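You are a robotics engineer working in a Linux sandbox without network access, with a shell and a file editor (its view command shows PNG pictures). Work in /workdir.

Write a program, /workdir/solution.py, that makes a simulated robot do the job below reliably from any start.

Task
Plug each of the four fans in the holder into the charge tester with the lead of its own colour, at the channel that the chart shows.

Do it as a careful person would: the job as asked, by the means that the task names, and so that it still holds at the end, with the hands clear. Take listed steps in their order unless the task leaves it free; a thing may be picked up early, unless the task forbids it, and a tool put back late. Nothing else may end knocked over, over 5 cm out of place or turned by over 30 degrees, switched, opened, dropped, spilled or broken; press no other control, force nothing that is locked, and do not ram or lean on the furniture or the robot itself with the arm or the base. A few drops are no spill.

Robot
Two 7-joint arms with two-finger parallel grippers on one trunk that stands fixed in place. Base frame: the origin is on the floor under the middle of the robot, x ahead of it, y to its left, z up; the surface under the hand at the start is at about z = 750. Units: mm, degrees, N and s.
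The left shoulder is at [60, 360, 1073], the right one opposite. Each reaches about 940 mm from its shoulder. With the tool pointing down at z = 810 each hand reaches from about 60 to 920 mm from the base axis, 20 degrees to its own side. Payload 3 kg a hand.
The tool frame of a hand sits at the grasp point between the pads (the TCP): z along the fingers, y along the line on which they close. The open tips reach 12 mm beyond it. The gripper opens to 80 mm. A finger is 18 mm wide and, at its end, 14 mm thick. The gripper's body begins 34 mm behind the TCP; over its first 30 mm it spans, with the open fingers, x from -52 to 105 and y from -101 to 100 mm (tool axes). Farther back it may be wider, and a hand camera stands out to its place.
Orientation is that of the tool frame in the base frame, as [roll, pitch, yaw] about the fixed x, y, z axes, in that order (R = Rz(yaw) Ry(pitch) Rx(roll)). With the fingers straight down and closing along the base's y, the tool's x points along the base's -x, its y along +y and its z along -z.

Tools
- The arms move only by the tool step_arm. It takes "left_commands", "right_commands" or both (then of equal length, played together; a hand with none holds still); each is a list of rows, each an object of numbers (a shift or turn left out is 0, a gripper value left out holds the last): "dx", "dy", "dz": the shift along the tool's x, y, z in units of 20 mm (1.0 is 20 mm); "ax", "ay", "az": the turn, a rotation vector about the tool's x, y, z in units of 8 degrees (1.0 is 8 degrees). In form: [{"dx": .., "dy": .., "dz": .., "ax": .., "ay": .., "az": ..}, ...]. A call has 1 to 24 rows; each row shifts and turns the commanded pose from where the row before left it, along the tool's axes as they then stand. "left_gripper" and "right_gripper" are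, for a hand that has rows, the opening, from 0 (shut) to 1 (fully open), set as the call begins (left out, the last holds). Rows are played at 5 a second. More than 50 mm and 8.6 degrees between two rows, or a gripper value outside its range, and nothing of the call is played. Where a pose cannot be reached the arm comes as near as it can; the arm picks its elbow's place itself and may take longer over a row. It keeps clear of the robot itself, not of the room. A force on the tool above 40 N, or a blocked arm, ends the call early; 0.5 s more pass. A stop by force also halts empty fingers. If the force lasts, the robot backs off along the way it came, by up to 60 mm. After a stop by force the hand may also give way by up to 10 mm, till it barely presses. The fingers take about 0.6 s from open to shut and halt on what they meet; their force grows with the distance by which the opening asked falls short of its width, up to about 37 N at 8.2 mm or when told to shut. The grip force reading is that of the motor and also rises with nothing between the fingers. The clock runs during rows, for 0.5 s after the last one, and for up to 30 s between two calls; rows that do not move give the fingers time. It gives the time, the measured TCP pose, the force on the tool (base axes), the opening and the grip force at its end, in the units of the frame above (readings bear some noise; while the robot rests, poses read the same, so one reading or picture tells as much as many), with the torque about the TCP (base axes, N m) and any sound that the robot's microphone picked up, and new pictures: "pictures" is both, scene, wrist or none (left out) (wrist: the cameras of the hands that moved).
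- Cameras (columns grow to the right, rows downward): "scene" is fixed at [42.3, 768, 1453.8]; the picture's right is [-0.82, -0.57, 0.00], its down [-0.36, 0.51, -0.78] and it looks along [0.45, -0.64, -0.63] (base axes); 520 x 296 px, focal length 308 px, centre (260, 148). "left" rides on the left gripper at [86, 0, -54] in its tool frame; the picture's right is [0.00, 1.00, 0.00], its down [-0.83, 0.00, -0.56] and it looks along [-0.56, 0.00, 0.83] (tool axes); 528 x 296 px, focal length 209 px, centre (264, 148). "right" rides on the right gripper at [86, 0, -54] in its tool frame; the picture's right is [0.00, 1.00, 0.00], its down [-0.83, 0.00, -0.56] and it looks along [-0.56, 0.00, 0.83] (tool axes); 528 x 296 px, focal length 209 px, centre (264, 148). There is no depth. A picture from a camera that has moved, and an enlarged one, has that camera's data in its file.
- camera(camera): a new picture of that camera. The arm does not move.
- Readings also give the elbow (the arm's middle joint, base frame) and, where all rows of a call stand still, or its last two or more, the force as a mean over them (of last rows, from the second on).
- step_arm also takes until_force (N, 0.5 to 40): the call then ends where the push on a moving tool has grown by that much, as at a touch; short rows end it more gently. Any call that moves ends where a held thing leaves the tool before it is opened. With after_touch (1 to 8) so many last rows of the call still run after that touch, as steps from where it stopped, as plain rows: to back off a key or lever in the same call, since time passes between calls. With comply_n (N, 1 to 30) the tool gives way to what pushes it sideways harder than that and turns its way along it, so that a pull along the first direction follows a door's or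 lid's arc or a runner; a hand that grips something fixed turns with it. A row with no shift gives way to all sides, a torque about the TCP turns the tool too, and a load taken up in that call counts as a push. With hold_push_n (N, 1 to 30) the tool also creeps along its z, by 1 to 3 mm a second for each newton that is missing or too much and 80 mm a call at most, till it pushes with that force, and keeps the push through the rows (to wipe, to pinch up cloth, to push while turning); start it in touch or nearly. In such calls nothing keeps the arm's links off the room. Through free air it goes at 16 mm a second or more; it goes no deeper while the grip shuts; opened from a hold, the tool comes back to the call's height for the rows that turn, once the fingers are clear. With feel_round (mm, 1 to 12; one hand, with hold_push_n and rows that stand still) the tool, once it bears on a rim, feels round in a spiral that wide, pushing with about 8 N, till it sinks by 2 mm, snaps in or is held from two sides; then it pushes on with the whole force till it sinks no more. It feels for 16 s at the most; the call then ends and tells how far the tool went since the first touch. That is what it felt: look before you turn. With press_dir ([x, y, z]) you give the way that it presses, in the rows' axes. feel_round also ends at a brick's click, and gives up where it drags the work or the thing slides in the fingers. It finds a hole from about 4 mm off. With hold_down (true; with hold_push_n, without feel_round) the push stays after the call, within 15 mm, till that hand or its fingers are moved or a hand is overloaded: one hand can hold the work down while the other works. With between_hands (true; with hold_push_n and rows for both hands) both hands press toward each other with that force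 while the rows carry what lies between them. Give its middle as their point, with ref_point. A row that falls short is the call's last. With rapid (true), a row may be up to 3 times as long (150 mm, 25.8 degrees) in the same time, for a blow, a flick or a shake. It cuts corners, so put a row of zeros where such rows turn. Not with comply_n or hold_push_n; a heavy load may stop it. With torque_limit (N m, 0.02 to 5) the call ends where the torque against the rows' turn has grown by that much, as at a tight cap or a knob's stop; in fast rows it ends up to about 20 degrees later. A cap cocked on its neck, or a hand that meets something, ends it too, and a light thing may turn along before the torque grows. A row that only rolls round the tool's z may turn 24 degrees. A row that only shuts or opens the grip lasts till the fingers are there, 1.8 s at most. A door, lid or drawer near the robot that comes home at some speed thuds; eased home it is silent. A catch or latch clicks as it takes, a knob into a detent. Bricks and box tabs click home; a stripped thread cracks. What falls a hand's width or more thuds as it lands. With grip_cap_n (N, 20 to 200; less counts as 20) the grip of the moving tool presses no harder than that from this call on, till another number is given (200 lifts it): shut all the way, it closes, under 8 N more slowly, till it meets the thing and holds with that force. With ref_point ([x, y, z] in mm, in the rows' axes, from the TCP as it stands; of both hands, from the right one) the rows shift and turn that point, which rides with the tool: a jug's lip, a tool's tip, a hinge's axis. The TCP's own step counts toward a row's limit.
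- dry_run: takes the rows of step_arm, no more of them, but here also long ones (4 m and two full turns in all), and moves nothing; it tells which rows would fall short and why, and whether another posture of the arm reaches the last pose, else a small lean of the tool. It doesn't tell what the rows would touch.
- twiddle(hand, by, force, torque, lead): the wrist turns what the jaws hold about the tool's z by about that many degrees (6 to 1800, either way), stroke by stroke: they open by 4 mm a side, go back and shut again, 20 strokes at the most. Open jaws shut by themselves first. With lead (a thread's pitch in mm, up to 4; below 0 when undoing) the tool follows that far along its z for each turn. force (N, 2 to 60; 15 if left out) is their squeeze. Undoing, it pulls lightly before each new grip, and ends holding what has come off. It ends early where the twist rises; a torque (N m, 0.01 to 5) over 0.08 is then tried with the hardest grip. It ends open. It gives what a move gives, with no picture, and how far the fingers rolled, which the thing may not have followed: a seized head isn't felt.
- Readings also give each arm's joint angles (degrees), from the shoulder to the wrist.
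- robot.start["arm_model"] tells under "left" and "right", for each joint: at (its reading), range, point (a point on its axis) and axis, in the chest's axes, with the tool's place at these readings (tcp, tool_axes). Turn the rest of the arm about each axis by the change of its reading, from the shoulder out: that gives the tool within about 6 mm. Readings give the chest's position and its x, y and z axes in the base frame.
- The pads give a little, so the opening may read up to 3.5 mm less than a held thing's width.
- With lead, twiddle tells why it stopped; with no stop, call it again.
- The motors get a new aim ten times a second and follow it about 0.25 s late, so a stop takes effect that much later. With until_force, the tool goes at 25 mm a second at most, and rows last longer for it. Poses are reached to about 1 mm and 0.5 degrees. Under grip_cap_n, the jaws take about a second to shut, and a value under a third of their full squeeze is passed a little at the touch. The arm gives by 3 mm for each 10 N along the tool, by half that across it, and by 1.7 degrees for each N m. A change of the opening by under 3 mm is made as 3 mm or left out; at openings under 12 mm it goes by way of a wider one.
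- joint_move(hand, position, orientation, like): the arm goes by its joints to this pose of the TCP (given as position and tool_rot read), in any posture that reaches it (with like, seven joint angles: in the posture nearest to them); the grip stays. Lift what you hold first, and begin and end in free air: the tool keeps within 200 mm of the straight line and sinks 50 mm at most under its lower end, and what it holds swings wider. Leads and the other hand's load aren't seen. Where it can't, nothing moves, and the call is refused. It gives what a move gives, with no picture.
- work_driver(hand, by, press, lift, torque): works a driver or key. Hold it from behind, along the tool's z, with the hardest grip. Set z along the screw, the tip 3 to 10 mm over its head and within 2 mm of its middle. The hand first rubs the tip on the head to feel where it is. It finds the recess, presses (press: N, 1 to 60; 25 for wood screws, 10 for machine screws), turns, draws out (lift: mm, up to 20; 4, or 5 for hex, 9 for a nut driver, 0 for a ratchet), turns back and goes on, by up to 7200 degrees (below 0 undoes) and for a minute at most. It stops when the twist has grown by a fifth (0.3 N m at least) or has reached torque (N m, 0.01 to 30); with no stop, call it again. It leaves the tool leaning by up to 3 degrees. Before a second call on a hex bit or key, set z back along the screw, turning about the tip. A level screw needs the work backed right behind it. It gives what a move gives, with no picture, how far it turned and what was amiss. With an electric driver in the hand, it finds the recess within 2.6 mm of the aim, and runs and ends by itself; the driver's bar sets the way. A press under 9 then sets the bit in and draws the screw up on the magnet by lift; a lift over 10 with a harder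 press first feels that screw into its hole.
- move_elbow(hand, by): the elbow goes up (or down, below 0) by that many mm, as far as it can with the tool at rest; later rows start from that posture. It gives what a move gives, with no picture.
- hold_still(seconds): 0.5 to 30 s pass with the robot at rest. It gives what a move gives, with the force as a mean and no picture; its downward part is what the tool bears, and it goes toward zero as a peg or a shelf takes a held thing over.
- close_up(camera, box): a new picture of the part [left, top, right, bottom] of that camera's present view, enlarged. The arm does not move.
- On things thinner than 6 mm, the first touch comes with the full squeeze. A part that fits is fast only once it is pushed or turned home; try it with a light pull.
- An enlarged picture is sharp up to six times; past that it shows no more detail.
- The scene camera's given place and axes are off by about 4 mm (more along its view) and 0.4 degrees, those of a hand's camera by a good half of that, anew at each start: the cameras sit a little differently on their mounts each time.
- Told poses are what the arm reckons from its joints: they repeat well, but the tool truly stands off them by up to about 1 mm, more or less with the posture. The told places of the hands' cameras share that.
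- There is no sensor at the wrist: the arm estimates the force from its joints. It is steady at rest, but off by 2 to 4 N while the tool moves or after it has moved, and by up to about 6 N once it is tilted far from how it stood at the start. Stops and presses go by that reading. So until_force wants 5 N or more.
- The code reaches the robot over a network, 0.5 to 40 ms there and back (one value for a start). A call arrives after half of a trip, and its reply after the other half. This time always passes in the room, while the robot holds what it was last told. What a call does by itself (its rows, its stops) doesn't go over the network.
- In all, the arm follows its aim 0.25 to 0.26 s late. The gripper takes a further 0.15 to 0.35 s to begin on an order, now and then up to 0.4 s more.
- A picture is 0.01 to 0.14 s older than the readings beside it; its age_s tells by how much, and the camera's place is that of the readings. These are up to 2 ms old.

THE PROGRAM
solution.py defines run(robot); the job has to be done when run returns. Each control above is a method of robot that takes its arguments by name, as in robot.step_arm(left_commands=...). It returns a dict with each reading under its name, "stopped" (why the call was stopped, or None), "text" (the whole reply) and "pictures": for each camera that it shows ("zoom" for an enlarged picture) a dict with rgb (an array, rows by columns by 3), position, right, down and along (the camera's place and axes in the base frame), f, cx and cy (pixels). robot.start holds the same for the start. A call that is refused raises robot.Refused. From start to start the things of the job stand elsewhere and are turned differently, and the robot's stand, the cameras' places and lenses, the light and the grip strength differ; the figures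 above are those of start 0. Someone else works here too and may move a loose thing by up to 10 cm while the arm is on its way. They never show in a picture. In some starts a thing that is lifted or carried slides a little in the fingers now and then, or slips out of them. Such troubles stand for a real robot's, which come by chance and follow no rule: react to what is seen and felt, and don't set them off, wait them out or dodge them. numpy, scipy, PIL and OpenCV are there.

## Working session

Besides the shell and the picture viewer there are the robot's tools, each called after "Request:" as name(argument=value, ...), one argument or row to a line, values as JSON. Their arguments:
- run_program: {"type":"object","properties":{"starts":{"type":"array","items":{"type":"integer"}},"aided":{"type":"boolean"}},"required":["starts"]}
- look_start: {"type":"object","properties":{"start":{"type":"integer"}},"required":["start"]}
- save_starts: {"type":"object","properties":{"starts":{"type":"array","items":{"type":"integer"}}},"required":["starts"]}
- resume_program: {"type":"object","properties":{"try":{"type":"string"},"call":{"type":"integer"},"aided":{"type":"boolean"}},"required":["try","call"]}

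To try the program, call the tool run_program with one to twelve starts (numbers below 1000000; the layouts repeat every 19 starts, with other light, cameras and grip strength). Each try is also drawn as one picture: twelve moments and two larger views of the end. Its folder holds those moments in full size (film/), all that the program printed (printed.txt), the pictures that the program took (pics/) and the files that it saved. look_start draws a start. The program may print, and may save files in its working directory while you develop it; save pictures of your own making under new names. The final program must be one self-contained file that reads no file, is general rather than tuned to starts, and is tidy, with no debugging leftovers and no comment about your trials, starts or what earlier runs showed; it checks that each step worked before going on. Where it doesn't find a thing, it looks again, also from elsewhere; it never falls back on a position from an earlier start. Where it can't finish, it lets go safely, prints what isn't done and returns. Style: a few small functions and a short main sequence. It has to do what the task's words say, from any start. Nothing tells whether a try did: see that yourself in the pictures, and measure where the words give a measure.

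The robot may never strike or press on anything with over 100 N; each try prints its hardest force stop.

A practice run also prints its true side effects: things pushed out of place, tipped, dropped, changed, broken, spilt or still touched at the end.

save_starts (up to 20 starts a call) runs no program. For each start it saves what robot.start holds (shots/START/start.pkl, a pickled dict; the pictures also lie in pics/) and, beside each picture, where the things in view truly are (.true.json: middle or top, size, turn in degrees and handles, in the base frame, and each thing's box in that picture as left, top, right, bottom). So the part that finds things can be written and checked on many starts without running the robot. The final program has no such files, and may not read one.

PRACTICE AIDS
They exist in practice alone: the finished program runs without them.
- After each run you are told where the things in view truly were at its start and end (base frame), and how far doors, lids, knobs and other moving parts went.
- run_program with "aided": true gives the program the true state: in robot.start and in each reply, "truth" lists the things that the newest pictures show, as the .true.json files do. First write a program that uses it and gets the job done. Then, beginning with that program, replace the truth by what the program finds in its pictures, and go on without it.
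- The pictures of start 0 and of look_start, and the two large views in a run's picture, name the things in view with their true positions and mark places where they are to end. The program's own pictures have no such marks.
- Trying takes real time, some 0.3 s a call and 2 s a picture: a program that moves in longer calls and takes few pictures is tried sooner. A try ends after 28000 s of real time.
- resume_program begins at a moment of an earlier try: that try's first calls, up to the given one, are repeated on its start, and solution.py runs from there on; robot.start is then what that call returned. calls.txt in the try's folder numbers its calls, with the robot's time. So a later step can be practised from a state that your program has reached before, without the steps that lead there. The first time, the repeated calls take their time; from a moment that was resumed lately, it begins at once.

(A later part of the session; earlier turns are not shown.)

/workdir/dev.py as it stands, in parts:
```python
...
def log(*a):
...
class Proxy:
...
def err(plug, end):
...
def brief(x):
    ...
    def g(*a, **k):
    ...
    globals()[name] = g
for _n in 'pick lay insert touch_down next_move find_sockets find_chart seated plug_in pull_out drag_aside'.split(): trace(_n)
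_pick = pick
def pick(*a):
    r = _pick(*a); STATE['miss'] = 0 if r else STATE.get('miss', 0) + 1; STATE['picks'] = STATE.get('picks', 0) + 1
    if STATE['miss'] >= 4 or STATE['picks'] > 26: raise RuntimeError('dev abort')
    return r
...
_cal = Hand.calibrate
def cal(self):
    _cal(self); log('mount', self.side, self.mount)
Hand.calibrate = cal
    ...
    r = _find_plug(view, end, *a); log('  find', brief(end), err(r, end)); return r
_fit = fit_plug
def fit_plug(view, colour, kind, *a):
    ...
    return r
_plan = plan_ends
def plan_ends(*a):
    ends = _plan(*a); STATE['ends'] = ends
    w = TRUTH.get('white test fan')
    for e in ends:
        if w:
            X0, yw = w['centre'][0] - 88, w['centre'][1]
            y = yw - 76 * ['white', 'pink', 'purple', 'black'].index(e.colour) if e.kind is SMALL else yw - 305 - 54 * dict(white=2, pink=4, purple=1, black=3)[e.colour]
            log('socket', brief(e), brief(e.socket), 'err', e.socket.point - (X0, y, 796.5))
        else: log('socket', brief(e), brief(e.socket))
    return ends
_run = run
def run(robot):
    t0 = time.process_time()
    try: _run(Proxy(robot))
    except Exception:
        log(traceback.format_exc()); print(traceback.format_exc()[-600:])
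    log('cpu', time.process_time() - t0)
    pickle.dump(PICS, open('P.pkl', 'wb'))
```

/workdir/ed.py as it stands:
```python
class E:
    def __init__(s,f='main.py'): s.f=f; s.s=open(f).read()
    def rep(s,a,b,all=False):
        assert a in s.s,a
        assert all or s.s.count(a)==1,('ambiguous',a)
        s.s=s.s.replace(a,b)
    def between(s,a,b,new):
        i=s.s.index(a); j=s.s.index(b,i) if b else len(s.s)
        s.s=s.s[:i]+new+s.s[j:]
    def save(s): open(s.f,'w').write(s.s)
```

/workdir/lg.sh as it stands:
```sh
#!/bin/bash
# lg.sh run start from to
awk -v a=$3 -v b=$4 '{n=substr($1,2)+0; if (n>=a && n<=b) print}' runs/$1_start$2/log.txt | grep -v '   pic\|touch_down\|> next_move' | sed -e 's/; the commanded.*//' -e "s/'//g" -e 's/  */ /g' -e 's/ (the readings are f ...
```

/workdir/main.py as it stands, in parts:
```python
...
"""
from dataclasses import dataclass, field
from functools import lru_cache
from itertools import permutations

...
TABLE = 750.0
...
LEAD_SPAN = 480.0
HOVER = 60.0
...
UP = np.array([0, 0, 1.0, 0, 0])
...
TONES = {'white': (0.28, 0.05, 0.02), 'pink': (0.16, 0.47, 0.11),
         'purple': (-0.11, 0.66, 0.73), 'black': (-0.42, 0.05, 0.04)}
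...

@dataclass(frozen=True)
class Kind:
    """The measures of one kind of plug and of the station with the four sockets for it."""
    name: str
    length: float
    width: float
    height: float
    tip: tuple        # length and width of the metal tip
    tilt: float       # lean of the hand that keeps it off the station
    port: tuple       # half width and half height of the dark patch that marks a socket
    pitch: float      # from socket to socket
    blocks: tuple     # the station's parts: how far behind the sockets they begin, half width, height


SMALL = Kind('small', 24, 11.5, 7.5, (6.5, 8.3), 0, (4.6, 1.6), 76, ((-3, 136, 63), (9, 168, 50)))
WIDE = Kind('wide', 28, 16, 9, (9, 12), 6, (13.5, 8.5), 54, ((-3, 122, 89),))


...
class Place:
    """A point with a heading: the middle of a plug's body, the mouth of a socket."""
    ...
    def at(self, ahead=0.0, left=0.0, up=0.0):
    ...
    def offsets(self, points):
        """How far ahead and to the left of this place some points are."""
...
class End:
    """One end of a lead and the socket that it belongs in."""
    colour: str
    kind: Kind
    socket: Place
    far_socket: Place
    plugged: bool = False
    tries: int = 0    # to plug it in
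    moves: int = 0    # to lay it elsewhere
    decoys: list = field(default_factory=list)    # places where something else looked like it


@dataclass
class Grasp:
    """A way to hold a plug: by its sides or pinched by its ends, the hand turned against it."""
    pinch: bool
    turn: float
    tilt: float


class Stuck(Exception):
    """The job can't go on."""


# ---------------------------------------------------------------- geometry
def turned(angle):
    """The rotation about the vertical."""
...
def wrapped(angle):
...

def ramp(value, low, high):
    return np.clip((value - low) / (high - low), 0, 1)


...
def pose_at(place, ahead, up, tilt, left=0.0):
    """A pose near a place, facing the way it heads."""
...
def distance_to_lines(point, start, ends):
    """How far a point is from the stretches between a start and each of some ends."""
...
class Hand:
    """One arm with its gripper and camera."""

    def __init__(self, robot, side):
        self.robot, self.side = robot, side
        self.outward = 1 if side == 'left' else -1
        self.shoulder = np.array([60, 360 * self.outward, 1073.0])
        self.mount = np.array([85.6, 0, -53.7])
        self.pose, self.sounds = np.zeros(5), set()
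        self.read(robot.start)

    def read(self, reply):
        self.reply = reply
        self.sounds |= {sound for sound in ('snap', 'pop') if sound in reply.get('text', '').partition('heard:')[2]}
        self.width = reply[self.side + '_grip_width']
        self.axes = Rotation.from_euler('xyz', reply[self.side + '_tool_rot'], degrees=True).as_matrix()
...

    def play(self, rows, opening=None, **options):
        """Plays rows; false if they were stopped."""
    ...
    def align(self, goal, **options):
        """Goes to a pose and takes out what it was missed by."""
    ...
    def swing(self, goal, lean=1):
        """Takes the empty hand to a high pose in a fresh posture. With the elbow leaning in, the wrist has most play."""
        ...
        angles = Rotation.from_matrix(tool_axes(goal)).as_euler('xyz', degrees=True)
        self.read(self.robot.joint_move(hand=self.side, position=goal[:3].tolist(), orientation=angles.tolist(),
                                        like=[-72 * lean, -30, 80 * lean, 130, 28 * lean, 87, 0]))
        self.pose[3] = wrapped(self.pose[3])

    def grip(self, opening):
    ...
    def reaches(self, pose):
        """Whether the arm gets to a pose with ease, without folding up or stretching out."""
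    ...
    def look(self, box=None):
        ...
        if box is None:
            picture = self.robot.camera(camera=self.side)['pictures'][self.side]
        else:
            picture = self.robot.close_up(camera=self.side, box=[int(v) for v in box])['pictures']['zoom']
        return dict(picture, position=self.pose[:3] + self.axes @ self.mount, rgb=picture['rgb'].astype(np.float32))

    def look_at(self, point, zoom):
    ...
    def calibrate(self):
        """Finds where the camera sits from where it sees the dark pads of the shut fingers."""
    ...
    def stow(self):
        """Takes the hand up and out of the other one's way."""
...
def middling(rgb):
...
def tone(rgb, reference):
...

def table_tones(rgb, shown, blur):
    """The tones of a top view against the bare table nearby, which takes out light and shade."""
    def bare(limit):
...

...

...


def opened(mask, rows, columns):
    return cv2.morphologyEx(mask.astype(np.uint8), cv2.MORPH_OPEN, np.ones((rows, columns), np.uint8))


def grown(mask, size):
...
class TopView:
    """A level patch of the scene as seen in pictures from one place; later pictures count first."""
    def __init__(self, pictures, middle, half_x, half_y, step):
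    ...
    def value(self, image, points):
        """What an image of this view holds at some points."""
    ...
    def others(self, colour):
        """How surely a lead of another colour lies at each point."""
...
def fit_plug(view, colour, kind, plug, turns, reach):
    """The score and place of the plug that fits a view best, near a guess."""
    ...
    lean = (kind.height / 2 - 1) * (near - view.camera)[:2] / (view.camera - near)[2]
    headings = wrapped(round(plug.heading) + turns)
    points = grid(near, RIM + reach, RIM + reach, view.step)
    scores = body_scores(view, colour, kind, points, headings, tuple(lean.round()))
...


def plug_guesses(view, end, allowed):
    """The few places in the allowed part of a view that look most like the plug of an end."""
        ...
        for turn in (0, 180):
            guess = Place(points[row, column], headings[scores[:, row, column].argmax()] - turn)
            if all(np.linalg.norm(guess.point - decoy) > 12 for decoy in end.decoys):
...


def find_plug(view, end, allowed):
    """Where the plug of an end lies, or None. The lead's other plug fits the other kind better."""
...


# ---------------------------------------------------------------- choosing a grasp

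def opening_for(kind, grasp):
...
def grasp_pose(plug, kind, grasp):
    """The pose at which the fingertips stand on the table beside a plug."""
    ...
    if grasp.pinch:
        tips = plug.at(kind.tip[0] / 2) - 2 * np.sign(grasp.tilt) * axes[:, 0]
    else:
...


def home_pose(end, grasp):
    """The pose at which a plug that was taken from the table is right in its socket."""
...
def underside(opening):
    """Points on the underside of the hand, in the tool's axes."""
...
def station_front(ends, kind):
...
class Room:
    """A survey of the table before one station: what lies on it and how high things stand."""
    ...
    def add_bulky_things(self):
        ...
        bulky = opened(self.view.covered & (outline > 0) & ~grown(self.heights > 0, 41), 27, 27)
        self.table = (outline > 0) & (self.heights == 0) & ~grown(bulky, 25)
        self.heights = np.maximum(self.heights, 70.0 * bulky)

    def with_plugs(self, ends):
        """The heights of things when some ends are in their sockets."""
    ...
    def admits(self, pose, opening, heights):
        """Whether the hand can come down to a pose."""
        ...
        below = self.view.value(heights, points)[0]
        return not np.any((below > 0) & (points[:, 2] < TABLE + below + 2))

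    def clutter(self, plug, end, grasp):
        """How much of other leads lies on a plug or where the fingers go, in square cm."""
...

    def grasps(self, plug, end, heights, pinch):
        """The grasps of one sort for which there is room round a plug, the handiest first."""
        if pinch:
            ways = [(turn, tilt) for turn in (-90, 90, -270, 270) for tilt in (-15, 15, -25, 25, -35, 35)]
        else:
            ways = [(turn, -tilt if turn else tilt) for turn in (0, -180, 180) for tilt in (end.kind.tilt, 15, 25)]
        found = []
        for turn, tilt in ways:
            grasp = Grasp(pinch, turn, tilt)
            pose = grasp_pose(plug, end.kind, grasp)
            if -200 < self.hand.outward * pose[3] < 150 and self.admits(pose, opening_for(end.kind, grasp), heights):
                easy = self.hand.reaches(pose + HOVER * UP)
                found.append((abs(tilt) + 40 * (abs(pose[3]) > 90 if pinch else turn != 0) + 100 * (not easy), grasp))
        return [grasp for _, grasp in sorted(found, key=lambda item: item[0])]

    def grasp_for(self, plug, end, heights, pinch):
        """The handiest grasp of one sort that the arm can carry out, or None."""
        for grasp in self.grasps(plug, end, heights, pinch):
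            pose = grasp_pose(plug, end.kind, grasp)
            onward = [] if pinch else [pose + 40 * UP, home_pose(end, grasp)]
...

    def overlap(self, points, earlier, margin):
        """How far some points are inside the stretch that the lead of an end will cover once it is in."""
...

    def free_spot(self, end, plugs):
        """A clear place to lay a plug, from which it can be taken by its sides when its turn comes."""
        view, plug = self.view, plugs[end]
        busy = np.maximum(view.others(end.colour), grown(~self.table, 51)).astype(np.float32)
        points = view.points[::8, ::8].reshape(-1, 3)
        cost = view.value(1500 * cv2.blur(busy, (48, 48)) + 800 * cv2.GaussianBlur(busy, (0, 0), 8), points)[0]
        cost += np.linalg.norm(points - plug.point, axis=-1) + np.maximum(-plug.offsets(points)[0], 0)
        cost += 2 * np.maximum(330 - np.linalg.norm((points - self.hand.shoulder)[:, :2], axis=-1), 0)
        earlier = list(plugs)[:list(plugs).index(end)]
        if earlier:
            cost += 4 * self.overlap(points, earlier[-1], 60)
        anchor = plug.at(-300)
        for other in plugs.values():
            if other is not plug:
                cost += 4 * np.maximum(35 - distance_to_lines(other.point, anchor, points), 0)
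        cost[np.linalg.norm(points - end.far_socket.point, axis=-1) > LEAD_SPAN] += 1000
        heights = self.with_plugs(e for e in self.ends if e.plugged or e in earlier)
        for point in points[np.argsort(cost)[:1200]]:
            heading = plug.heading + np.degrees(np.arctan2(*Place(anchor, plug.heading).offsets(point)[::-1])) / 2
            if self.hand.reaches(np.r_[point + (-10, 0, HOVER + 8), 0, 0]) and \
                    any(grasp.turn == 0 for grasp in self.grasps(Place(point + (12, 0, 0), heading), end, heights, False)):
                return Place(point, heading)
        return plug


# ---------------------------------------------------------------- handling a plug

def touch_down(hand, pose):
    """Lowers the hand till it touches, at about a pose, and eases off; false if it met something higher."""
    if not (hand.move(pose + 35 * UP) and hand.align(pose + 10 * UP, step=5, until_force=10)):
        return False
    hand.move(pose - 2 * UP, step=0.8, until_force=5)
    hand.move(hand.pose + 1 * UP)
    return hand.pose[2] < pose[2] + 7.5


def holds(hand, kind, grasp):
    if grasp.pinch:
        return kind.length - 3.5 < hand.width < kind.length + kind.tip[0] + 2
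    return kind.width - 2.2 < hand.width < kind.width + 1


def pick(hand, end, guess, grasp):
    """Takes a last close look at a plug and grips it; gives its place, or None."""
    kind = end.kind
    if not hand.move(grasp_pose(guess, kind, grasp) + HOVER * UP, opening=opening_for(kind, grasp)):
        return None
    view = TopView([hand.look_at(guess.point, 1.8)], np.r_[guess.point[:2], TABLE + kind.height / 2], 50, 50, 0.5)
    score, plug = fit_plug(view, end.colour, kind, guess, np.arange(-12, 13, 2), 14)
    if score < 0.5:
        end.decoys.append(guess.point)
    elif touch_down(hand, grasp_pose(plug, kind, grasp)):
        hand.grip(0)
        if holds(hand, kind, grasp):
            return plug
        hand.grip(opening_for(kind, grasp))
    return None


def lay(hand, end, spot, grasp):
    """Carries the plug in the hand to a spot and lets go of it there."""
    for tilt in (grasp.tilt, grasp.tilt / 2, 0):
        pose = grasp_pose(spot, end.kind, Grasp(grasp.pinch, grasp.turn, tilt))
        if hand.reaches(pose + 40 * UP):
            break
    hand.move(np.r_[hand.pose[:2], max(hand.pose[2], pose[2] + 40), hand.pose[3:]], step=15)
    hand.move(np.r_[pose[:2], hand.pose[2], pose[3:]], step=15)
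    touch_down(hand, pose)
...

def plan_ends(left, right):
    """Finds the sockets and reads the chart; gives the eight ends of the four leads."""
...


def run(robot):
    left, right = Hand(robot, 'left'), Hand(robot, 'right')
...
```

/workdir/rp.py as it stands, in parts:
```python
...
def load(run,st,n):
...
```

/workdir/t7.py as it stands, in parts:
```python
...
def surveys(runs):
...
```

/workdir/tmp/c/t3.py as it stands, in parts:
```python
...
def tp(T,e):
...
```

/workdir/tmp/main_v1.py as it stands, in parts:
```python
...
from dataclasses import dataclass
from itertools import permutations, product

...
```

```bash
cd /workdir && ./lg.sh 022 4 305 314 | cut -c1-180; ./lg.sh 022 4 362 369 | cut -c1-180;  ./lg.sh 022 10 52 58 | cut -c1-180; ./lg.sh 022 1 317 323 | cut -c1-180; grep -h "Refused\|held thing" runs/022*/log.txt | cut -c1-260
```

```text
[305 t=310] < next_move (small pink, Grasp(pinch=True, turn=-90, tilt=-25), True)
[305 t=310] > pick (left, small pink, P([283.6 378.1 754. ] 90), Grasp(pinch=True, turn=-90, tilt=-25)) 
[306 t=314] . s l 8 [287.2 382. 825.1] [180. -25. 180.] w 43.0 F [ 0.8 -2.1 -1.2] q [-71 -18 76 169 25 44 -22] {left_gripper: 0.53125} 
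[307 t=314] fit 1.00 at [283.6 377.6 753.8] h 92 err [0.9 0.5] 0.0 z [750.0, 757.0] tilt 90
[308 t=316] . s l 3 [286.6 380.7 799.1] [ 180. -25. -178.] w 43.0 F [0.8 0.9 0.1] q [-99 -9 101 168 16 37 -13] 
[309 t=318] . s l 7 [286.9 381.1 774.9] [-180. -25. -178.] w 43.0 F [ 2. -0.6 1. ] q [-118 -16 124 167 30 33 -23] {until_force: 10} 
[310 t=321] . s l 18 [287.2 381.9 765.2] [-180. -25. -178.] w 43.0 F [0.6 0.3 3.6] q [-122 -19 129 166 35 32 -27] {until_force: 5} SR 17: F passed its limit at 40 N
[311 t=322] . s l 3 [287.2 381.9 766. ] [-180. -25. -178.] w 43.0 F [0.5 0.6 2. ] q [-122 -19 129 166 35 33 -26] 
[312 t=325] . s l 7 [287.2 382. 766.2] [-180. -25. -178.] w 29.3 F [0.7 0.5 1.2] q [-121 -19 129 166 35 33 -26] {left_gripper: 0.0} 
[312 t=325] < pick P([283.6 377.6 753.8] 92)
[312 t=325] > lay (left, small pink, P([374.6 298.1 754. ] 79), Grasp(pinch=True, turn=-90, tilt=-25)) 
[313 t=326] . s l 5 [286.9 381.7 804.3] [ 180. -25. -178.] w 29.3 F [ 1.7 -1.6 -1. ] q [-88 -7 89 169 12 37 -10] 
[314 t=329] . s l 11 [377.9 300.3 803.8] [-180. -25. 169.] w 29.3 F [0.5 1.3 1.7] q [-108 -20 124 151 25 46 -19] 
[362 t=404] . s l 3 [459.6 390.4 826. ] [-180. 0. -180.] w 10.8 F [ 0.5 0.4 -1.4] q [-109 -24 114 152 52 28 -41] 
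[363 t=405] . s l 5 [469.6 390.1 806.3] [-180. 0. -180.] w 10.8 F [ 1.6 -0.3 -0.3] q [-116 -28 122 149 57 28 -44] 
[364 t=407] . s l 6 [484.9 390.2 806.4] [-180. 0. -180.] w 10.8 F [ 1.6 0.9 -0.2] q [-118 -29 123 146 57 29 -44] {until_force: 12} 
[365 t=411] . s l 17 [496.6 390.2 806.2] [-180. -0. 180.] w 10.8 F [-9.6 -0.3 2.7] q [-119 -31 123 144 56 31 -44] {until_force: 15} 
[366 t=417] . s l 3 [496.8 389.6 809.2] [ 180. -1. -180.] w 10.8 F [-1.2 0.1 -1.7] q [-117 -31 122 144 55 32 -42] {feel_round: 4, hold_push_n: 24} SR 3: it sank and bears again, or
[367 t=419] . s l 8 [501.2 389.8 807.1] [ 180. -2. -180.] w 10.8 F [-25.7 0.4 -1.2] q [-118 -33 122 142 55 34 -42] {hold_push_n: 24} [heard: snap]
[367 t=419] HEARD [heard: snap]
[367 t=419] < insert True
[368 t=422] . s l 7 [500.9 389.3 806.8] [ 180. -2. -180.] w 19.8 F [ 1.6 1.3 -1. ] q [-118 -33 122 142 55 34 -42] {left_gripper: 0.24375} 
[369 t=423] . s l 3 [508.7 389.7 852.2] [ 180. -1. -179.] w 19.8 F [1.6 0.6 0.9] q [-109 -28 111 143 47 37 -36] 
[52 t=56] . s l 3 [442.1 314.1 773.2] [-180. 15. -180.] w 42.8 F [ 0.6 1.7 -1.2] q [-112 -30 137 148 112 13 -79] 
[53 t=59] . s l 17 [441.9 314.2 766.1] [-180. 15. -180.] w 42.8 F [0.9 0.7 1.6] q [-112 -32 137 148 114 15 -80] {until_force: 5} SR 14: F changed by as much as was asked
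[54 t=60] . s l 3 [442. 314.2 766.6] [ 180. 15. -180.] w 42.8 F [0.4 1.1 0.2] q [-112 -32 138 148 112 14 -79] 
[55 t=63] . s l 7 [442. 314.2 766.8] [ 180. 15. -180.] w 29.4 F [ 0.3 1.1 -0.5] q [-112 -32 138 148 112 14 -79] {left_gripper: 0.0} 
[55 t=63] < pick P([443.3 311.2 753.8] 90)
[55 t=63] > lay (left, small black, P([391.3 285.7 754. ] 95), Grasp(pinch=True, turn=-90, tilt=15)) 
[56 t=64] . s l 5 [442. 314.3 802.9] [ 180. 15. -180.] w 29.4 F [-0.7 -0.2 -1.8] q [-110 -23 135 152 100 9 -70] 
[57 t=66] . s l 6 [390.8 289.2 802.8] [-180. 8. -175.] w 18.6 F [ 2.3 1. -1.2] q [-101 -16 132 161 79 8 -40] SR 6: the held thing left the tool
[58 t=67] . s l 3 [391. 289.1 798.1] [-180. 8. -175.] w 0.0 F [ 1.2 0.4 -1.9] q [-102 -18 134 160 82 8 -43] 
[317 t=558] . s l 8 [389.9 354. 772.4] [-180. 0. -97.] w 20.0 F [-0.7 0.8 1.3] q [-95 -39 118 157 87 34 26] {until_force: 10} 
[318 t=559] . s l 3 [389.9 353.3 771.4] [-180. -0. -97.] w 20.0 F [-0.4 1.1 1.1] q [-96 -39 118 157 87 34 25] 
[319 t=562] . s l 17 [389.6 353.9 762.5] [-180. -0. -97.] w 20.0 F [-0.3 0.3 1.4] q [-98 -41 120 156 89 35 24] {until_force: 5} SR 15: F changed by as much as was asked
[320 t=563] . s l 3 [389.8 353.8 763.2] [-180. 0. -97.] w 20.0 F [-0.3 -0.3 1.2] q [-97 -41 120 156 89 34 24] 
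[321 t=566] . s l 7 [389.8 353.8 763.4] [-180. 0. -97.] w 12.8 F [-0.1 -0.2 1.9] q [-97 -40 120 156 89 34 24] {left_gripper: 0.0} 
[322 t=568] . s l 7 [389.8 353.8 763.4] [-180. 0. -97.] w 20.0 F [-0.3 -0.2 1. ] q [-97 -41 120 156 89 34 24] {left_gripper: 0.24375} 
[322 t=568] < pick None
[323 t=569] . s l 4 [389.7 353.5 850.2] [180. 0. -97.] w 20.0 F [-1.3 -0.7 -0.3] q [-71 -35 88 163 65 40 40] 
[57 t=66]    . s l 6 [390.8 289.2 802.8] [-180.    8. -175.] w 18.6 F [ 2.3  1.  -1.2] q [-101  -16  132  161   79    8  -40]  stopped in row 6 (left hand): the held thing left the tool; the commanded pose is now the measured one 
[271 t=424]    . s l 5 [379.8 264.3 803.3] [-180.  -15. -164.] w 20.5 F [ 0.   1.  -0.4] q [-89 -25 112 155  53  43 -10]  stopped in row 5 (left hand): the held thing left the tool; the commanded pose is now the measured one 
```

```bash
cd /workdir && cat > hist.py <<'E'
import pickle,sys
P=pickle.load(open(f'runs/{sys.argv[1]}_start{sys.argv[2]}/P.pkl','rb'))
for name in sys.argv[3:]:
    last=None;out=[]
    for k,p in P.items():
        t=p['truth'].get(name.replace('_',' ')+' plug')
        if t:
            v=(*map(int,t['centre']),int(t['yaw']),t['tilt'],*map(int,t['foot_top_z']))
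            if v!=last: out.append(f'{k}:{v}'.replace(' ',''))
            last=v
    print(name,*out)
E
python3 hist.py 022 4 wide_black small_pink; python3 hist.py 022 14 small_pink small_white;  python3 hist.py 022 10 small_pink; ./lg.sh 022 4 393 406 | cut -c1-170; ls runs/022_start4; tail -5 runs/022_start4/printed.txt
```

```text
wide_black 2l:(293,-207,754,-178,90,750,759) 205l:(293,-207,754,-179,90,750,759) 409r:(500,-77,797,-90,87,792,803) 432r:(498,-79,797,-84,89,792,802) 478r:(498,-78,797,-84,89,792,802) 500r:(498,-78,797,-85,89,792,801) 524r:(498,-78,797,-85,90,792,801)
small_pink 2l:(284,380,754,2,90,750,757) 324l:(386,310,754,-34,90,750,758) 348l:(500,315,796,-89,91,792,800) 373r:(500,314,796,-89,91,792,800) 409r:(500,314,796,-88,91,792,800) 524r:(500,313,796,-87,91,792,800)
small_pink 42l:(302,372,754,-2,90,750,757) 207l:(390,376,754,-11,90,750,757) 230l:(499,365,797,-90,90,793,800) 301r:(499,364,796,-89,90,793,800) 459r:(499,364,796,-88,91,792,800)
small_white 2l:(448,487,754,-14,90,750,757) 252l:(388,485,754,-5,90,750,757) 276r:(500,440,797,-90,90,793,800) 301r:(500,440,796,-90,90,793,800) 379r:(500,440,796,-89,91,792,800) 411r:(500,439,796,-86,91,792,800)
small_pink 41l:(319,268,754,2,90,750,757) 118l:(500,214,796,-90,90,793,800) 162l:(500,214,796,-89,90,793,800) 227l:(500,213,796,-88,91,792,800) 300l:(500,213,796,-86,91,792,800) 437r:(500,212,796,-83,91,792,800) 540r:(500,212,796,-82,91,792,800)
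[393 t=458] . s r 3 [ 293.5 -195.7 765.1] [-180. 15. 88.] w 24.0 F [-0.3 0. 0.1] q [-41 -64 113 159 84 55 84] 
[394 t=460] . s r 7 [ 293.5 -195.7 765.1] [-180. 15. 88.] w 15.1 F [-0.4 0.1 0. ] q [-41 -64 113 159 84 55 84] {right_gripper: 0.0} 
[394 t=460] < pick P([ 292.9 -201. 754.5] -92)
[394 t=460] > insert (right, wide black, P([ 292.9 -201. 754.5] -92), Grasp(pinch=False, turn=0, tilt=15)) 
[395 t=462] . s r 5 [ 293.6 -196. 805.7] [-180. 15. 88.] w 15.1 F [ 2.4 -1.8 -0.1] q [-35 -62 104 162 76 58 86] 
[396 t=465] . s r 14 [420.1 -77.1 838. ] [180. 15. 180.] w 15.1 F [ 2.3 -1.5 -2.3] q [-52 -59 105 144 86 42 -11] 
[397 t=467] . s r 3 [454.8 -77.7 826.6] [ 180. 15. -180.] w 15.1 F [ 2.1 -0.6 -0.1] q [-60 -61 108 139 87 42 -15] 
[398 t=468] . s r 5 [465.7 -77.4 806.8] [-180. 15. -180.] w 15.1 F [ 0.7 -0.2 -0.4] q [-64 -62 112 136 88 42 -16] 
[399 t=470] . s r 6 [477.3 -76.9 807.3] [ 180. 15. -180.] w 15.1 F [ 1.3 -1. 0.4] q [-66 -63 112 135 89 42 -17] {until_force: 12} 
[400 t=471] . s r 3 [477.8 -77.6 807.3] [-180. 15. 180.] w 15.1 F [ 1.3 -2. -0.6] q [-65 -63 112 135 89 42 -16] 
[401 t=474] . s r 20 [485. -77.3 807.3] [-180. 15. -180.] w 15.1 F [-0.5 -2. -0.8] q [-67 -63 112 134 88 42 -16] {until_force: 15} SR 13: F changed by as much as was aske
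[402 t=482] . s r 3 [486. -77.1 809.8] [-179. 13. -180.] w 15.1 F [ 2.4 -1.1 -1.2] q [-68 -63 111 133 85 44 -15] {feel_round: 4, hold_push_n: 24} SR 3: it sank and bears 
[403 t=484] . s r 8 [489.9 -77. 809.5] [-179. 12. -180.] w 15.1 F [-23.4 -4.6 2.7] q [-69 -63 111 132 84 45 -15] {hold_push_n: 24} [heard: snap]
[403 t=484] HEARD [heard: snap]
[403 t=484] < insert True
[404 t=487] . s r 7 [489.7 -76.9 809.6] [-179. 12. -180.] w 24.1 F [ 1.2 -1.1 -1.7] q [-68 -63 111 132 84 45 -15] {right_gripper: 0.3} 
[405 t=488] . s r 3 [496.4 -76.9 849.3] [ 180. 13. -180.] w 24.1 F [ 1.9 -0.6 0.2] q [-66 -60 106 133 80 47 -14] 
[406 t=490] . j r 0 [ 429.3 -100.5 1001. ] [ 180. -28. -180.] w 24.1 F [-0.8 -2.9 -0.6] q [-70 -30 92 122 36 89 4] {hand: right, position: [429.44006091974023, -100.43750
P.pkl
calls.txt
film
film.png
log.txt
pics
printed.txt
solution.py
Not done: the wide white plug is not in its socket.
```

```bash
cd /workdir && cp main.py main_v3.py && python3 - <<'E'
from ed import E
e=E()
e.rep("from dataclasses import dataclass, field\n","from dataclasses import dataclass, field, replace\n")
e.rep("""    blocks: tuple     # the station's parts: how far behind the sockets they begin, half width, height

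""","""    blocks: tuple     # the station's parts: how far behind the sockets they begin, half width, height

    def on_edge(self):
        return replace(self, width=self.height, height=self.width)

""")
e.between("    far_socket: Place\n","@dataclass\nclass Grasp",'''    far_socket: Place
    plugged: bool = False
    tries: int = 0    # to plug it in
    moves: int = 0    # to lay it elsewhere
    misses: list = field(default_factory=list)    # grasps that didn't get it
    decoys: list = field(default_factory=list)    # places where something else looked like it

    @property
    def inward(self):
        """The shift of a pose by 1 mm into the socket."""
        return np.r_[turned(self.socket.heading)[:, 0], 0, 0]

    def unwound(self, heading):
        """A heading of the plug, counted from the way that it points when the lead lies straight."""
        straight = bearing(self.socket.point - self.far_socket.point)
        return round(straight + wrapped(heading - straight))


''')
e.rep('''def ramp(value''','''def bearing(way):
    return np.degrees(np.arctan2(way[1], way[0]))


def ramp(value''')
e.between("    def __init__(self, robot, side):","        self.width = reply",'''    def __init__(self, robot, side, sounds):
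        self.robot, self.side, self.sounds = robot, side, sounds
        self.outward = 1 if side == 'left' else -1
        self.shoulder = np.array([60, 360 * self.outward, 1073.0])
        self.mount = np.array([85.6, 0, -53.7])
        self.pose = np.zeros(5)
        self.read(robot.start)

    def listen(self, reply):
        self.sounds.update(sound for sound in ('snap', 'pop') if sound in reply.get('text', '').partition('heard:')[2])
        return reply

    def read(self, reply):
        self.reply = self.listen(reply)
''')
e.rep('''        self.read(self.robot.joint_move(hand=self.side, position=goal[:3].tolist(), orientation=angles.tolist(),
                                        like=[-72 * lean, -30, 80 * lean, 130, 28 * lean, 87, 0]))
        self.pose[3] = wrapped(self.pose[3])
''','''        posture = [-72 * lean, -30, 80 * lean, 130, 28 * lean, 87, 0]
        try:
            self.read(self.robot.joint_move(hand=self.side, position=goal[:3].tolist(), orientation=angles.tolist(),
                                            like=posture))
            self.pose[3] = wrapped(self.pose[3])
        except self.robot.Refused:
            self.move(goal)
''')
e.rep("picture = self.robot.camera(camera=self.side)['pictures'][self.side]","picture = self.listen(self.robot.camera(camera=self.side))['pictures'][self.side]")
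e.rep("picture = self.robot.close_up(camera=self.side, box=[int(v) for v in box])['pictures']['zoom']","picture = self.listen(self.robot.close_up(camera=self.side, box=[int(v) for v in box]))['pictures']['zoom']")
e.between("def table_tones(","def opened(",'''def unclipped(rgb, table):
    """Gives overexposed pink its red back. White would be far brighter than the table in green, too."""
    green = rgb[..., 1] / (table[..., 1] + 1)
    pink = (rgb[..., 0] > 250) & (rgb[..., 1] < 245) & (green < 1.33)
    return np.dstack([np.maximum(rgb[..., 0], pink * 1.55 * green * table[..., 0]), rgb[..., 1:]])


def table_tones(rgb, shown, blur):
    """The tones of a top view against the bare table nearby, which takes out light and shade."""
    def smooth(image):
        small = cv2.resize(image, None, fx=0.25, fy=0.25, interpolation=cv2.INTER_AREA)
        return cv2.resize(cv2.GaussianBlur(small, (0, 0), blur / 4), image.shape[1::-1])

    rows, columns = (slice(size // 4, 3 * size // 4) for size in shown.shape)
    table = middling(rgb[rows, columns])
    grey = shown & (np.linalg.norm(tone(rgb, table)[..., 1:], axis=-1) < 0.11)
    for limit in (0.4, 0.3, 0.15):
        bare = grey & (np.linalg.norm(tone(rgb, table) * (2, 3, 3), axis=-1) < limit)
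        total = smooth(np.dstack([rgb * bare[..., None], bare]).astype(np.float32))
        table = (total[..., :3] + 0.01 * table) / (total[..., 3:] + 0.01)
    return tone(unclipped(rgb, table), table)


''')
# fitting
e.rep("    headings = wrapped(round(plug.heading) + turns)\n","    headings = plug.heading + turns\n")
e.rep("guess = Place(points[row, column], headings[scores[:, row, column].argmax()] - turn)","guess = Place(points[row, column], end.unwound(headings[scores[:, row, column].argmax()] + turn))")
e.between("def plug_guesses(","def plug_guesses(",'''def fit_either_way(view, end, plug, turns, reach):
    """The best fit of an end's plug, lying flat or, as is less likely, standing on its edge."""
    flat, upright = (fit_plug(view, end.colour, kind, plug, turns, reach) for kind in (end.kind, end.kind.on_edge()))
    return flat if flat[0] > upright[0] - 0.1 else (upright[0] - 0.1, upright[1])


''')
e.between("def find_plug(","# ---------------------------------------------------------------- choosing",'''def find_plug(view, end, allowed, ends):
    """Where the plug of an end lies, or None. The lead's other plug, while loose, fits the other kind better."""
    other = next(other for other in ends if other.socket is end.far_socket)
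    fits, turns = [], np.arange(-12, 13, 4)
    for guess in plug_guesses(view, end, allowed):
        score, plug = fit_either_way(view, end, guess, turns, 9)
        if not other.plugged:
            score -= 3 * max(fit_plug(view, end.colour, other.kind, guess, turns, 9)[0] - score - 0.08, 0)
        fits.append((score, plug))
    score, plug = max(fits, key=lambda fit: fit[0], default=(0, None))
    return plug if score > 0.55 else None


''')
e.rep("tips = plug.at(kind.tip[0] / 2) - 2 * np.sign(grasp.tilt) * axes[:, 0]","tips = plug.at(kind.tip[0] / 2) - np.sign(grasp.tilt) * (4 - abs(grasp.tilt) / 7.5) * axes[:, 0]")
e.rep("""        self.table = (outline > 0) & (self.heights == 0) & ~grown(bulky, 25)
""","""        self.table = (outline > 0) & (self.heights == 0) & ~grown(bulky | ~self.view.shown, 25)
""")
e.rep("""        return not np.any((below > 0) & (points[:, 2] < TABLE + below + 2))""","""        body = underside(opening)[:, 2] < -30
        return not np.any(((below > 0) | body) & (points[:, 2] < TABLE + below + 2))""")
e.between("    def grasps(self","    def grasp_for(",'''    def grasps(self, plug, end, heights, pinch):
        """The grasps of one sort for which there is room round a plug, the handiest first."""
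        if pinch:
            ways = product((-90, 90, -270, 270), (0, -8, 8, -16, 16), (-15, 15, -25, 25, -35, -45))
        else:
            ways = ((turn, 0, -tilt if turn else tilt) for turn in (0, -180, 180) for tilt in (end.kind.tilt, 15, 25))
        found = []
        for turn, skew, tilt in ways:
            grasp = Grasp(pinch, turn + skew, tilt)
            pose = grasp_pose(plug, end.kind, grasp)
            if -200 < self.hand.outward * pose[3] < 150 and self.admits(pose, opening_for(end.kind, grasp), heights):
                awkward = abs(pose[3]) > 90 if pinch else turn != 0
                cost = abs(tilt) + 2 * abs(skew) + 40 * awkward + 100 * (not self.hand.reaches(pose + HOVER * UP))
                found.append((cost + 25 * end.misses.count(grasp), grasp))
        return [grasp for _, grasp in sorted(found, key=lambda item: item[0])]

''')
e.rep("from itertools import permutations","from itertools import permutations, product")
e.rep("        for grasp in self.grasps(plug, end, heights, pinch):\n            pose","        for grasp in self.grasps(plug, end, heights, pinch)[:12]:\n            pose")
e.between("    def free_spot(","# ---------------------------------------------------------------- handling",'''    def free_spot(self, end, plugs):
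        """A clear place to lay a plug, from which it can be taken by its sides when its turn comes.

        With each try that has failed, the lead is drawn out further, so that it comes to lie flat.
        """
        view, plug = self.view, plugs[end]
        busy = np.maximum(view.others(end.colour), grown(~self.table, 51)).astype(np.float32)
        points = view.points[::8, ::8].reshape(-1, 3)
        cost = view.value(1500 * cv2.blur(busy, (48, 48)) + 800 * cv2.GaussianBlur(busy, (0, 0), 8), points)[0]
        cost += 0.5 * np.linalg.norm(points - plug.point, axis=-1) + np.maximum(end.socket.offsets(points)[0] + 160, 0)
        cost += 2 * np.maximum(300 - np.linalg.norm((points - self.hand.shoulder)[:, :2], axis=-1), 0)
        spans, span = (np.linalg.norm(where - end.far_socket.point, axis=-1) for where in (points, plug.point))
        cost += 1.5 * np.maximum(min(span + 50 * end.tries, LEAD_SPAN) - spans, 0) + 1000 * (spans > LEAD_SPAN)
        earlier = list(plugs)[:list(plugs).index(end)]
        if earlier:
            cost += 4 * self.overlap(points, earlier[-1], 60)
        anchor = Place(plug.point, bearing(end.far_socket.at(-130) - plug.point)).at(300)
        for other in plugs.values():
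            if other is not plug:
                cost += 4 * np.maximum(35 - distance_to_lines(other.point, anchor, points), 0)
        heights = self.with_plugs(e for e in self.ends if e.plugged or e in earlier)
        for point in points[np.argsort(cost)[:1200]]:
            spot = Place(point, end.unwound(bearing(point - anchor)))
            grasps = self.grasps(Place(point + (12, 0, 0), spot.heading), end, heights, False)
            if self.hand.reaches(np.r_[point + (-10, 0, HOVER + 8), 0, 0]) and any(g.turn == 0 for g in grasps):
                return spot
        return plug


''')
e.between("def touch_down(","def plan_ends(",'''def touch_down(hand, pose):
    """Lowers the hand till it touches, at about a pose, and eases off; false if it met something higher."""
    if not (hand.move(pose + 35 * UP) and hand.align(pose + 10 * UP, step=5, until_force=10)):
        return False
    hand.move(pose - 2 * UP, step=0.8, until_force=5)
    hand.move(hand.pose + 1 * UP)
    return hand.pose[2] < pose[2] + 7.5


def stroke_down(hand, pose, kind):
    """Slides the fingers down a plug's sides, which lays it flat where its cable tips it; false if they can't."""
    if not (hand.move(pose + 35 * UP) and hand.align(pose + 0.55 * kind.height * UP, step=4, until_force=10)):
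        return False
    hand.grip(kind.width - 1.5)
    hand.move(pose - 6 * UP, step=0.8, until_force=15)
    return True


def holds(hand, kind, grasp):
    if grasp.pinch:
        return kind.length - 3.5 < hand.width < kind.length + kind.tip[0] + 3
    return kind.height - 2 < hand.width < kind.width + 2


def holds_square(hand, kind):
    return kind.width - 2.2 < hand.width < kind.width + 0.6


def pick(hand, end, guess, grasp):
    """Takes a last close look at a plug and grips it; gives its place, or None."""
    kind = end.kind
    if not hand.move(grasp_pose(guess, kind, grasp) + HOVER * UP, opening=opening_for(kind, grasp)):
        return None
    view = TopView([hand.look_at(guess.point, 1.8)], np.r_[guess.point[:2], TABLE + kind.height / 2], 50, 50, 0.5)
    score, plug = fit_either_way(view, end, guess, np.arange(-12, 13, 2), 14)
    pose = grasp_pose(plug, kind, grasp)
    if score < 0.5:
        end.decoys.append(guess.point)
    elif touch_down(hand, pose) if grasp.pinch else stroke_down(hand, pose, kind):
        hand.grip(0)
        if holds(hand, kind, grasp):
            return plug
        hand.grip(opening_for(kind, grasp))
    return None


def topple(hand, kind, side):
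    """Tips over the plug that stands on its edge between the fingers, with an upward sweep of one of them."""
    across = np.r_[side * hand.axes[:, 1], 0, 0]
    start = hand.pose + (hand.grip(kind.width + 26) - kind.height - 1) / 2 * across + 0.4 * kind.width * UP
    if hand.move(start, step=5, until_force=10):
        hand.move(start + 0.7 * kind.width * (across + 0.7 * UP), step=1, until_force=10)


def lay(hand, end, spot, grasp):
    """Carries the plug in the hand to a spot and lets go of it there."""
    for tilt in (np.clip(grasp.tilt, -25, 25), grasp.tilt / 3, 0):
        pose = grasp_pose(spot, end.kind, Grasp(grasp.pinch, grasp.turn, tilt))
        if hand.reaches(pose + 40 * UP):
            break
    hand.move(np.r_[hand.pose[:2], max(hand.pose[2], pose[2] + 40), hand.pose[3:]], step=15)
    hand.move(np.r_[pose[:2], hand.pose[2], pose[3:]], step=15)
    touch_down(hand, pose)
    if holds(hand, end.kind, grasp) and hand.width < end.kind.height + 1:
        topple(hand, end.kind, (-1) ** end.tries)
    else:
        hand.grip(opening_for(end.kind, grasp))


def carry(hand, end, home):
    """Brings the plug in the hand before its socket.

    On a way back along its own cable it swings wide, or the slack would coil up and twist the lead.
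    """
    ahead, left = Place(home[:3], end.socket.heading).offsets(hand.pose[:3])
    back, path = hand.outward * left, [hand.pose + 40 * UP]
    for out in np.arange(min(70 + 0.55 * back, 215), max(-ahead, 130), -10):
        wide = np.r_[Place(home[:3], end.socket.heading).at(-out, 0.85 * left, 5), home[3:]]
        if hand.reaches(wide):
            path.append(wide)
            break
    path += [home - 60 * end.inward + 30 * UP, home - 35 * end.inward + 20 * UP]
    return all(hand.move(pose, step=18) for pose in path)


def push(hand, end, rows, **options):
    hand.play([{}] * rows, hold_push_n=24, press_dir=(hand.axes.T @ end.inward[:3]).tolist(), **options)


def let_go(hand, end, grasp):
    """Leaves a plug in its socket."""
    hand.grip(opening_for(end.kind, grasp))
    hand.move(hand.pose - 12 * end.inward + 45 * UP, step=12)


def insert(hand, end, plug, grasp):
    """Carries the plug in the hand to its socket and pushes it in; true if it snapped home."""
    kind, inward = end.kind, end.inward
    home = home_pose(end, grasp) + (hand.pose[2] - grasp_pose(plug, kind, grasp)[2]) * UP
    if not carry(hand, end, home):
        return False
    for spiral in (4, 7):
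        if not (holds_square(hand, kind) and hand.move(home - 25 * inward, step=10)):
            return False
        hand.align(home - (kind.tip[0] + 3.5) * inward, step=4, until_force=12)
        hand.sounds.discard('snap')
        hand.move(home + 5 * inward, step=1, until_force=15)
        if 'snap' not in hand.sounds and holds_square(hand, kind):
            push(hand, end, 3, feel_round=spiral)
        if 'snap' not in hand.sounds and holds_square(hand, kind):
            push(hand, end, 8)
        if 'snap' in hand.sounds:
            let_go(hand, end, grasp)
            return True
        hand.move(hand.pose - 20 * inward, step=5)
    return False


def press_home(hand, end):
    """Grips a plug in its socket and pushes it fully home; false if the fingers find none there."""
    grasp = Grasp(False, 0, end.kind.tilt)
    pose = home_pose(end, grasp) - 2 * end.inward + 2 * UP
    hand.move(pose - 10 * end.inward + 45 * UP, opening=opening_for(end.kind, grasp))
    hand.move(pose + 20 * UP)
    hand.move(pose, step=4, until_force=6)
    there = hand.grip(0) > end.kind.width - 2.2
    if holds_square(hand, end.kind):
        push(hand, end, 8)
    let_go(hand, end, grasp)
    return there


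def next_move(room, plugs):
    """What is best done next: an end, the grasp for it and whether it is only to be laid elsewhere."""
    options, first = [], next(iter(plugs), None)
    now = room.with_plugs(end for end in room.ends if end.plugged)
    then = room.with_plugs(end for end in room.ends if end.plugged or end is first)
    for rank, (end, plug) in enumerate(plugs.items()):
        in_the_way = end is not first and end.moves < 2 and (
            room.overlap(plug.point, first, 35) > 0 or not any(room.grasps(plug, end, then, p) for p in (False, True)))
        for pinch in (False, True):
            grasp = room.grasp_for(plug, end, now, pinch)
            if grasp:
                cost = 1.5 * room.clutter(plug, end, grasp) + end.tries + pinch * (1 + 1.5 * end.moves)
                cost += 2 * sum(miss.pinch == pinch for miss in end.misses)
                options.append((cost + (-6 if in_the_way else 3 * rank), end, grasp, pinch or in_the_way))
    return min(options, key=lambda option: option[0])[1:] if options else None


def survey(hand, kind, ends, loose):
    """Looks for some loose plugs, from other places too if need be; gives the room, the plugs and the next move."""
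    for left in (0, -120, 120, 0):
        room = Room(hand, ends, kind, left)
        plugs = {end: plug for end in loose if (plug := find_plug(room.view, end, room.table, ends))}
        move = next_move(room, plugs)
        if move:
            return room, plugs, move
        if left > 0:
            for end in loose:
                end.decoys.clear()
    return None


def plug_in(hand, kind, ends):
    """Plugs in the loose ends of one kind, those nearest the other station first."""
    mine = sorted((end for end in ends if end.kind is kind), key=lambda end: end.socket.point[1] * hand.outward)
    for _ in range(20):
        loose = [end for end in mine if not end.plugged]
        found = loose and survey(hand, kind, ends, loose)
        if not found:
            break
        room, plugs, (end, grasp, relocate) = found
        plug = pick(hand, end, plugs[end], grasp)
        if plug is None:
            end.misses.append(grasp)
            continue
        for other in loose:
            del other.decoys[:-2]
        end.moves += relocate
        end.tries += not relocate
        end.plugged = not relocate and holds_square(hand, kind) and insert(hand, end, plug, grasp)
        if not end.plugged and holds(hand, kind, grasp):
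            lay(hand, end, room.free_spot(end, plugs), grasp)
    hand.stow()


def press_all(hand, kind, ends):
    """Makes sure of the plugs of one kind: leads that were moved later may have tugged at them."""
    hand.swing(pose_at(station_front(ends, kind), -40, 110, 0))
    for end in ends:
        if end.kind is kind and end.plugged:
            end.plugged = press_home(hand, end)
    hand.stow()


''')
e.between("def run(robot):",None,'''def do_job(left, right):
    """Gives the ends that are still loose."""
    left.calibrate()
    right.calibrate()
    ends = plan_ends(left, right)
    for _ in range(3):
        plug_in(left, SMALL, ends)
        plug_in(right, WIDE, ends)
        left.sounds.clear()
        press_all(right, WIDE, ends)
        press_all(left, SMALL, ends)
        if all(end.plugged for end in ends) and 'pop' not in left.sounds:
            break
    return [end for end in ends if not end.plugged]


def run(robot):
    sounds = set()
    left, right = Hand(robot, 'left', sounds), Hand(robot, 'right', sounds)
    try:
        for end in do_job(left, right):
            print(f'Not done: the {end.kind.name} {end.colour} plug is not in its socket.')
    except (Stuck, robot.Refused) as trouble:
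        print(f'Not done: {trouble}.')
        for hand in (left, right):
            hand.grip(40)
            hand.stow()
''')
e.save()

e=E('dev.py')
e.rep("'pick lay insert touch_down next_move find_sockets find_chart seated plug_in pull_out drag_aside'","'pick lay insert touch_down next_move find_sockets find_chart press_home topple plug_in'")
e.rep("if STATE['miss'] >= 4 or STATE['picks'] > 26: raise RuntimeError('dev abort')","if STATE['miss'] >= 5: raise RuntimeError('dev abort')")
e.rep("def pick(*a):\n","def pick(*a):\n    if STATE.get('picks', 0) >= MAXPICKS: raise RuntimeError('dev abort')\n")
e.rep("    _cal(self); log('mount', self.side, self.mount)","""    if RESUME: self.mount = np.array(RESUME['mounts'][self.side])
    else: _cal(self)
    log('mount', self.side, self.mount.round(2).tolist())""")
e.rep("    ends = _plan(*a); STATE['ends'] = ends\n","""    if RESUME:
        S = {k: Place(np.array(v[:3]), v[3]) for k, v in RESUME['sockets'].items()}
        ends = [End(c, k, S[f'{k.name} {c}'], S[f'{o.name} {c}'], f'{k.name} {c}' in RESUME['plugged']) for c in TONES for k, o in ((SMALL, WIDE), (WIDE, SMALL))]
        for e in ends:
            if e.plugged: log('already', brief(e))
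        if 'experiment' in globals():
            experiment(*a, ends); raise RuntimeError('dev abort')
    else: ends = _plan(*a)
    STATE['ends'] = ends
""")
e.rep("        else: log('socket', brief(e), brief(e.socket))\n","        else: log('socket', brief(e), brief(e.socket))\n")
e.between("_fit = fit_plug","_plan = plan_ends",'''_fit = fit_either_way
def fit_either_way(view, end, *a):
    r = _fit(view, end, *a)
    if view.step < 0.9: log('  fit %.2f' % r[0], err(r[1], end))
    return r
_plug_in0 = plug_in
def plug_in(hand, kind, ends):
    if RESUME and all(e.plugged for e in ends if e.kind is kind): return
    _plug_in0(hand, kind, ends)
''')
e.rep("log(traceback.format_exc()); print(traceback.format_exc()[-600:])","log(traceback.format_exc()); print('dev abort' if 'dev abort' in traceback.format_exc()[-30:] else traceback.format_exc()[-600:])")
e.save()
E
cat > mk.py <<'E'
# mk.py [run start call] [maxpicks]: builds solution.py; exp.py is appended if EXP=1
import sys,re,os
a=sys.argv[1:];R=None
if len(a)>=3:
    L=open(f'runs/{a[0]}_start{a[1]}/log.txt').read();R=dict(mounts={},sockets={},plugged=[])
    num=lambda s:[float(x) for x in re.findall(r'-?[\d.]+',s)]
    for m in re.finditer(r'mount (\w+) (.*)',L): R['mounts'][m[1]]=num(m[2])
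    for m in re.finditer(r'\] socket (\w+ \w+) P\((.*?)\)',L): R['sockets'][m[1]]=num(m[2])
    R['plugged']=re.findall(r'\] already (\w+ \w+)',L)
    for m in re.finditer(r'\[(\d+) t=\d+\] (?:> insert \(\w+, (\w+ \w+)|< insert (True))',L):
        if int(m[1])>int(a[2]): break
        if m[2]: cur=m[2]
        else: R['plugged'].append(cur)
    print(R['plugged']);a=a[3:]
s=open('main.py').read()+f'\nRESUME = {R}\nMAXPICKS = {a[0] if a else 30}\n'+(open('exp.py').read() if os.environ.get('EXP') else '')+open('dev.py').read()
open('solution.py','w').write(s);os.system('python3 -c "import solution" && rm -f log.txt')
E
sed -i 's/p=room.find(e) if hasattr(room,.find.) else M.find_plug(v,e,room.table)/p=M.find_plug(v,e,room.table,room.ends)/' rp.py
cat > t8.py <<'E'
# detection over all logged surveys
from t7 import *
from multiprocessing import Pool
def one(a):
    r,st,n=a;room,mine,T,pics=load(r,st,n);out=[]
    for e in mine:
        if f'{e.kind.name} {e.colour} plug' not in T: continue
        p=M.find_plug(room.view,e,room.table,room.ends);q=tp(T,e);t=T[f'{e.kind.name} {e.colour} plug']
        ok=p and np.linalg.norm((p.point-q.point)[:2])<9 and (abs(M.wrapped(p.heading-q.heading))<13 or t['foot_top_z'][1]>761)
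        out.append(None if ok else f"{r}:{st}:{n} {e.kind.name} {e.colour} {p and (p.point[:2],p.heading)} true {q.point[:2]} {q.heading} {t['foot_top_z']}")
    return out
if __name__=='__main__':
    cv2.setNumThreads(1)
    with Pool(4) as p: R=sum(p.map(one,list(surveys(sys.argv[1:])),8),[])
    print(len(R));print('\n'.join(x for x in R if x))
E
nproc; time python3 t8.py 022; python3 mk.py 022 1 163 2
```

```text
2
175
022:10:420 wide black (array([408., 106.]), np.int64(-266)) true [ 489.8 -188.1] -61.0 [750.0, 766.0]
022:10:488 wide black (array([404.,  82.]), np.int64(-101)) true [ 497.4 -199.9] 140.0 [750.0, 766.0]
022:10:546 wide black (array([ 499., -198.]), np.int64(-192)) true [ 496.8 -208.8] -45.0 [750.0, 766.0]
022:10:550 wide black (array([ 502., -222.]), np.int64(-86)) true [ 496.8 -208.8] -45.0 [750.0, 766.0]
022:4:45 small black (array([231., 281.]), np.int64(86)) true [262.9 304.8] 88.0 [750.0, 757.0]
022:4:374 wide purple (array([464., -66.]), np.int64(-86)) true [463.9 -75.4] 101.0 [750.0, 766.0]
022:4:384 wide purple (array([464., -66.]), np.int64(-86)) true [463.9 -75.4] 101.0 [750.0, 766.0]
022:4:410 wide purple (array([464., -66.]), np.int64(-86)) true [463.9 -75.4] 101.0 [750.0, 766.0]
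022:4:433 wide purple (array([ 396., -131.]), np.int64(-90)) true [ 393.8 -139.5] 87.0 [750.0, 759.0]
['small black', 'small pink', 'small purple']
real	0m55.340s
user	1m38.345s
sys	0m6.441s
```

Request:
resume_program(
  try="022_start1",
  call=163,
  aided=true,
)

```text
start 1: the program ran to its end; ended at 407 s after 82 calls; force stops 0; side effects: none; picture: runs/023_start1/film.png
truly, at the start (base frame, mm): white lead middle [454.0, 154.0, 752.0]; small white plug middle [504.0, 411.0, 754.0], turned -11.0 degrees; wide white plug middle [403.0, -106.0, 754.0], turned 170.0 degrees; pink lead middle [324.0, 8.0, 754.0]; small pink plug middle [309.0, 271.0, 754.0], turned 3.0 degrees; wide pink plug middle [336.0, -258.0, 754.0], turned 178.0 degrees; purple lead middle [452.0, 55.0, 753.0]; small purple plug middle [484.0, 314.0, 754.0], turned -5.0 degrees; wide purple plug middle [421.0, -208.0, 754.0], turned 173.0 degrees; black lead middle [328.0, 12.0, 752.0]; small black plug middle [350.0, 274.0, 754.0], turned -6.0 degrees; wide black plug middle [300.0, -254.0, 754.0], turned 175.0 degrees; white test fan middle [598.0, 340.0, 804.0], turned -180.0 degrees; pink test fan middle [598.0, 264.0, 804.0], turned -180.0 degrees; purple test fan middle [598.0, 188.0, 804.0], turned -180.0 degrees; black test fan middle [598.0, 112.0, 804.0], turned -180.0 degrees
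truly, at the end (base frame, mm): white lead middle [425.0, 134.0, 771.0]; small white plug middle [502.0, 339.0, 796.0], turned -90.0 degrees; wide white plug middle [410.0, -121.0, 754.0], turned 161.0 degrees; pink lead middle [367.0, 67.0, 763.0]; small pink plug middle [501.0, 264.0, 796.0], turned -89.0 degrees; wide pink plug middle [326.0, -192.0, 755.0], turned -176.0 degrees; purple lead middle [424.0, 43.0, 761.0]; small purple plug middle [502.0, 189.0, 796.0], turned -91.0 degrees; wide purple plug middle [421.0, -202.0, 754.0], turned 166.0 degrees; black lead middle [344.0, -17.0, 759.0]; small black plug middle [500.0, 112.0, 796.0], turned -91.0 degrees; wide black plug middle [300.0, -255.0, 754.0], turned 173.0 degrees; red tape gun middle [459.0, 574.0, 779.0], turned 10.0 degrees; white test fan middle [598.0, 340.0, 804.0], turned -180.0 degrees; black test fan middle [597.0, 112.0, 804.0], turned -180.0 degrees; pink test fan middle [598.0, 264.0, 804.0], turned -180.0 degrees
dev abort
```

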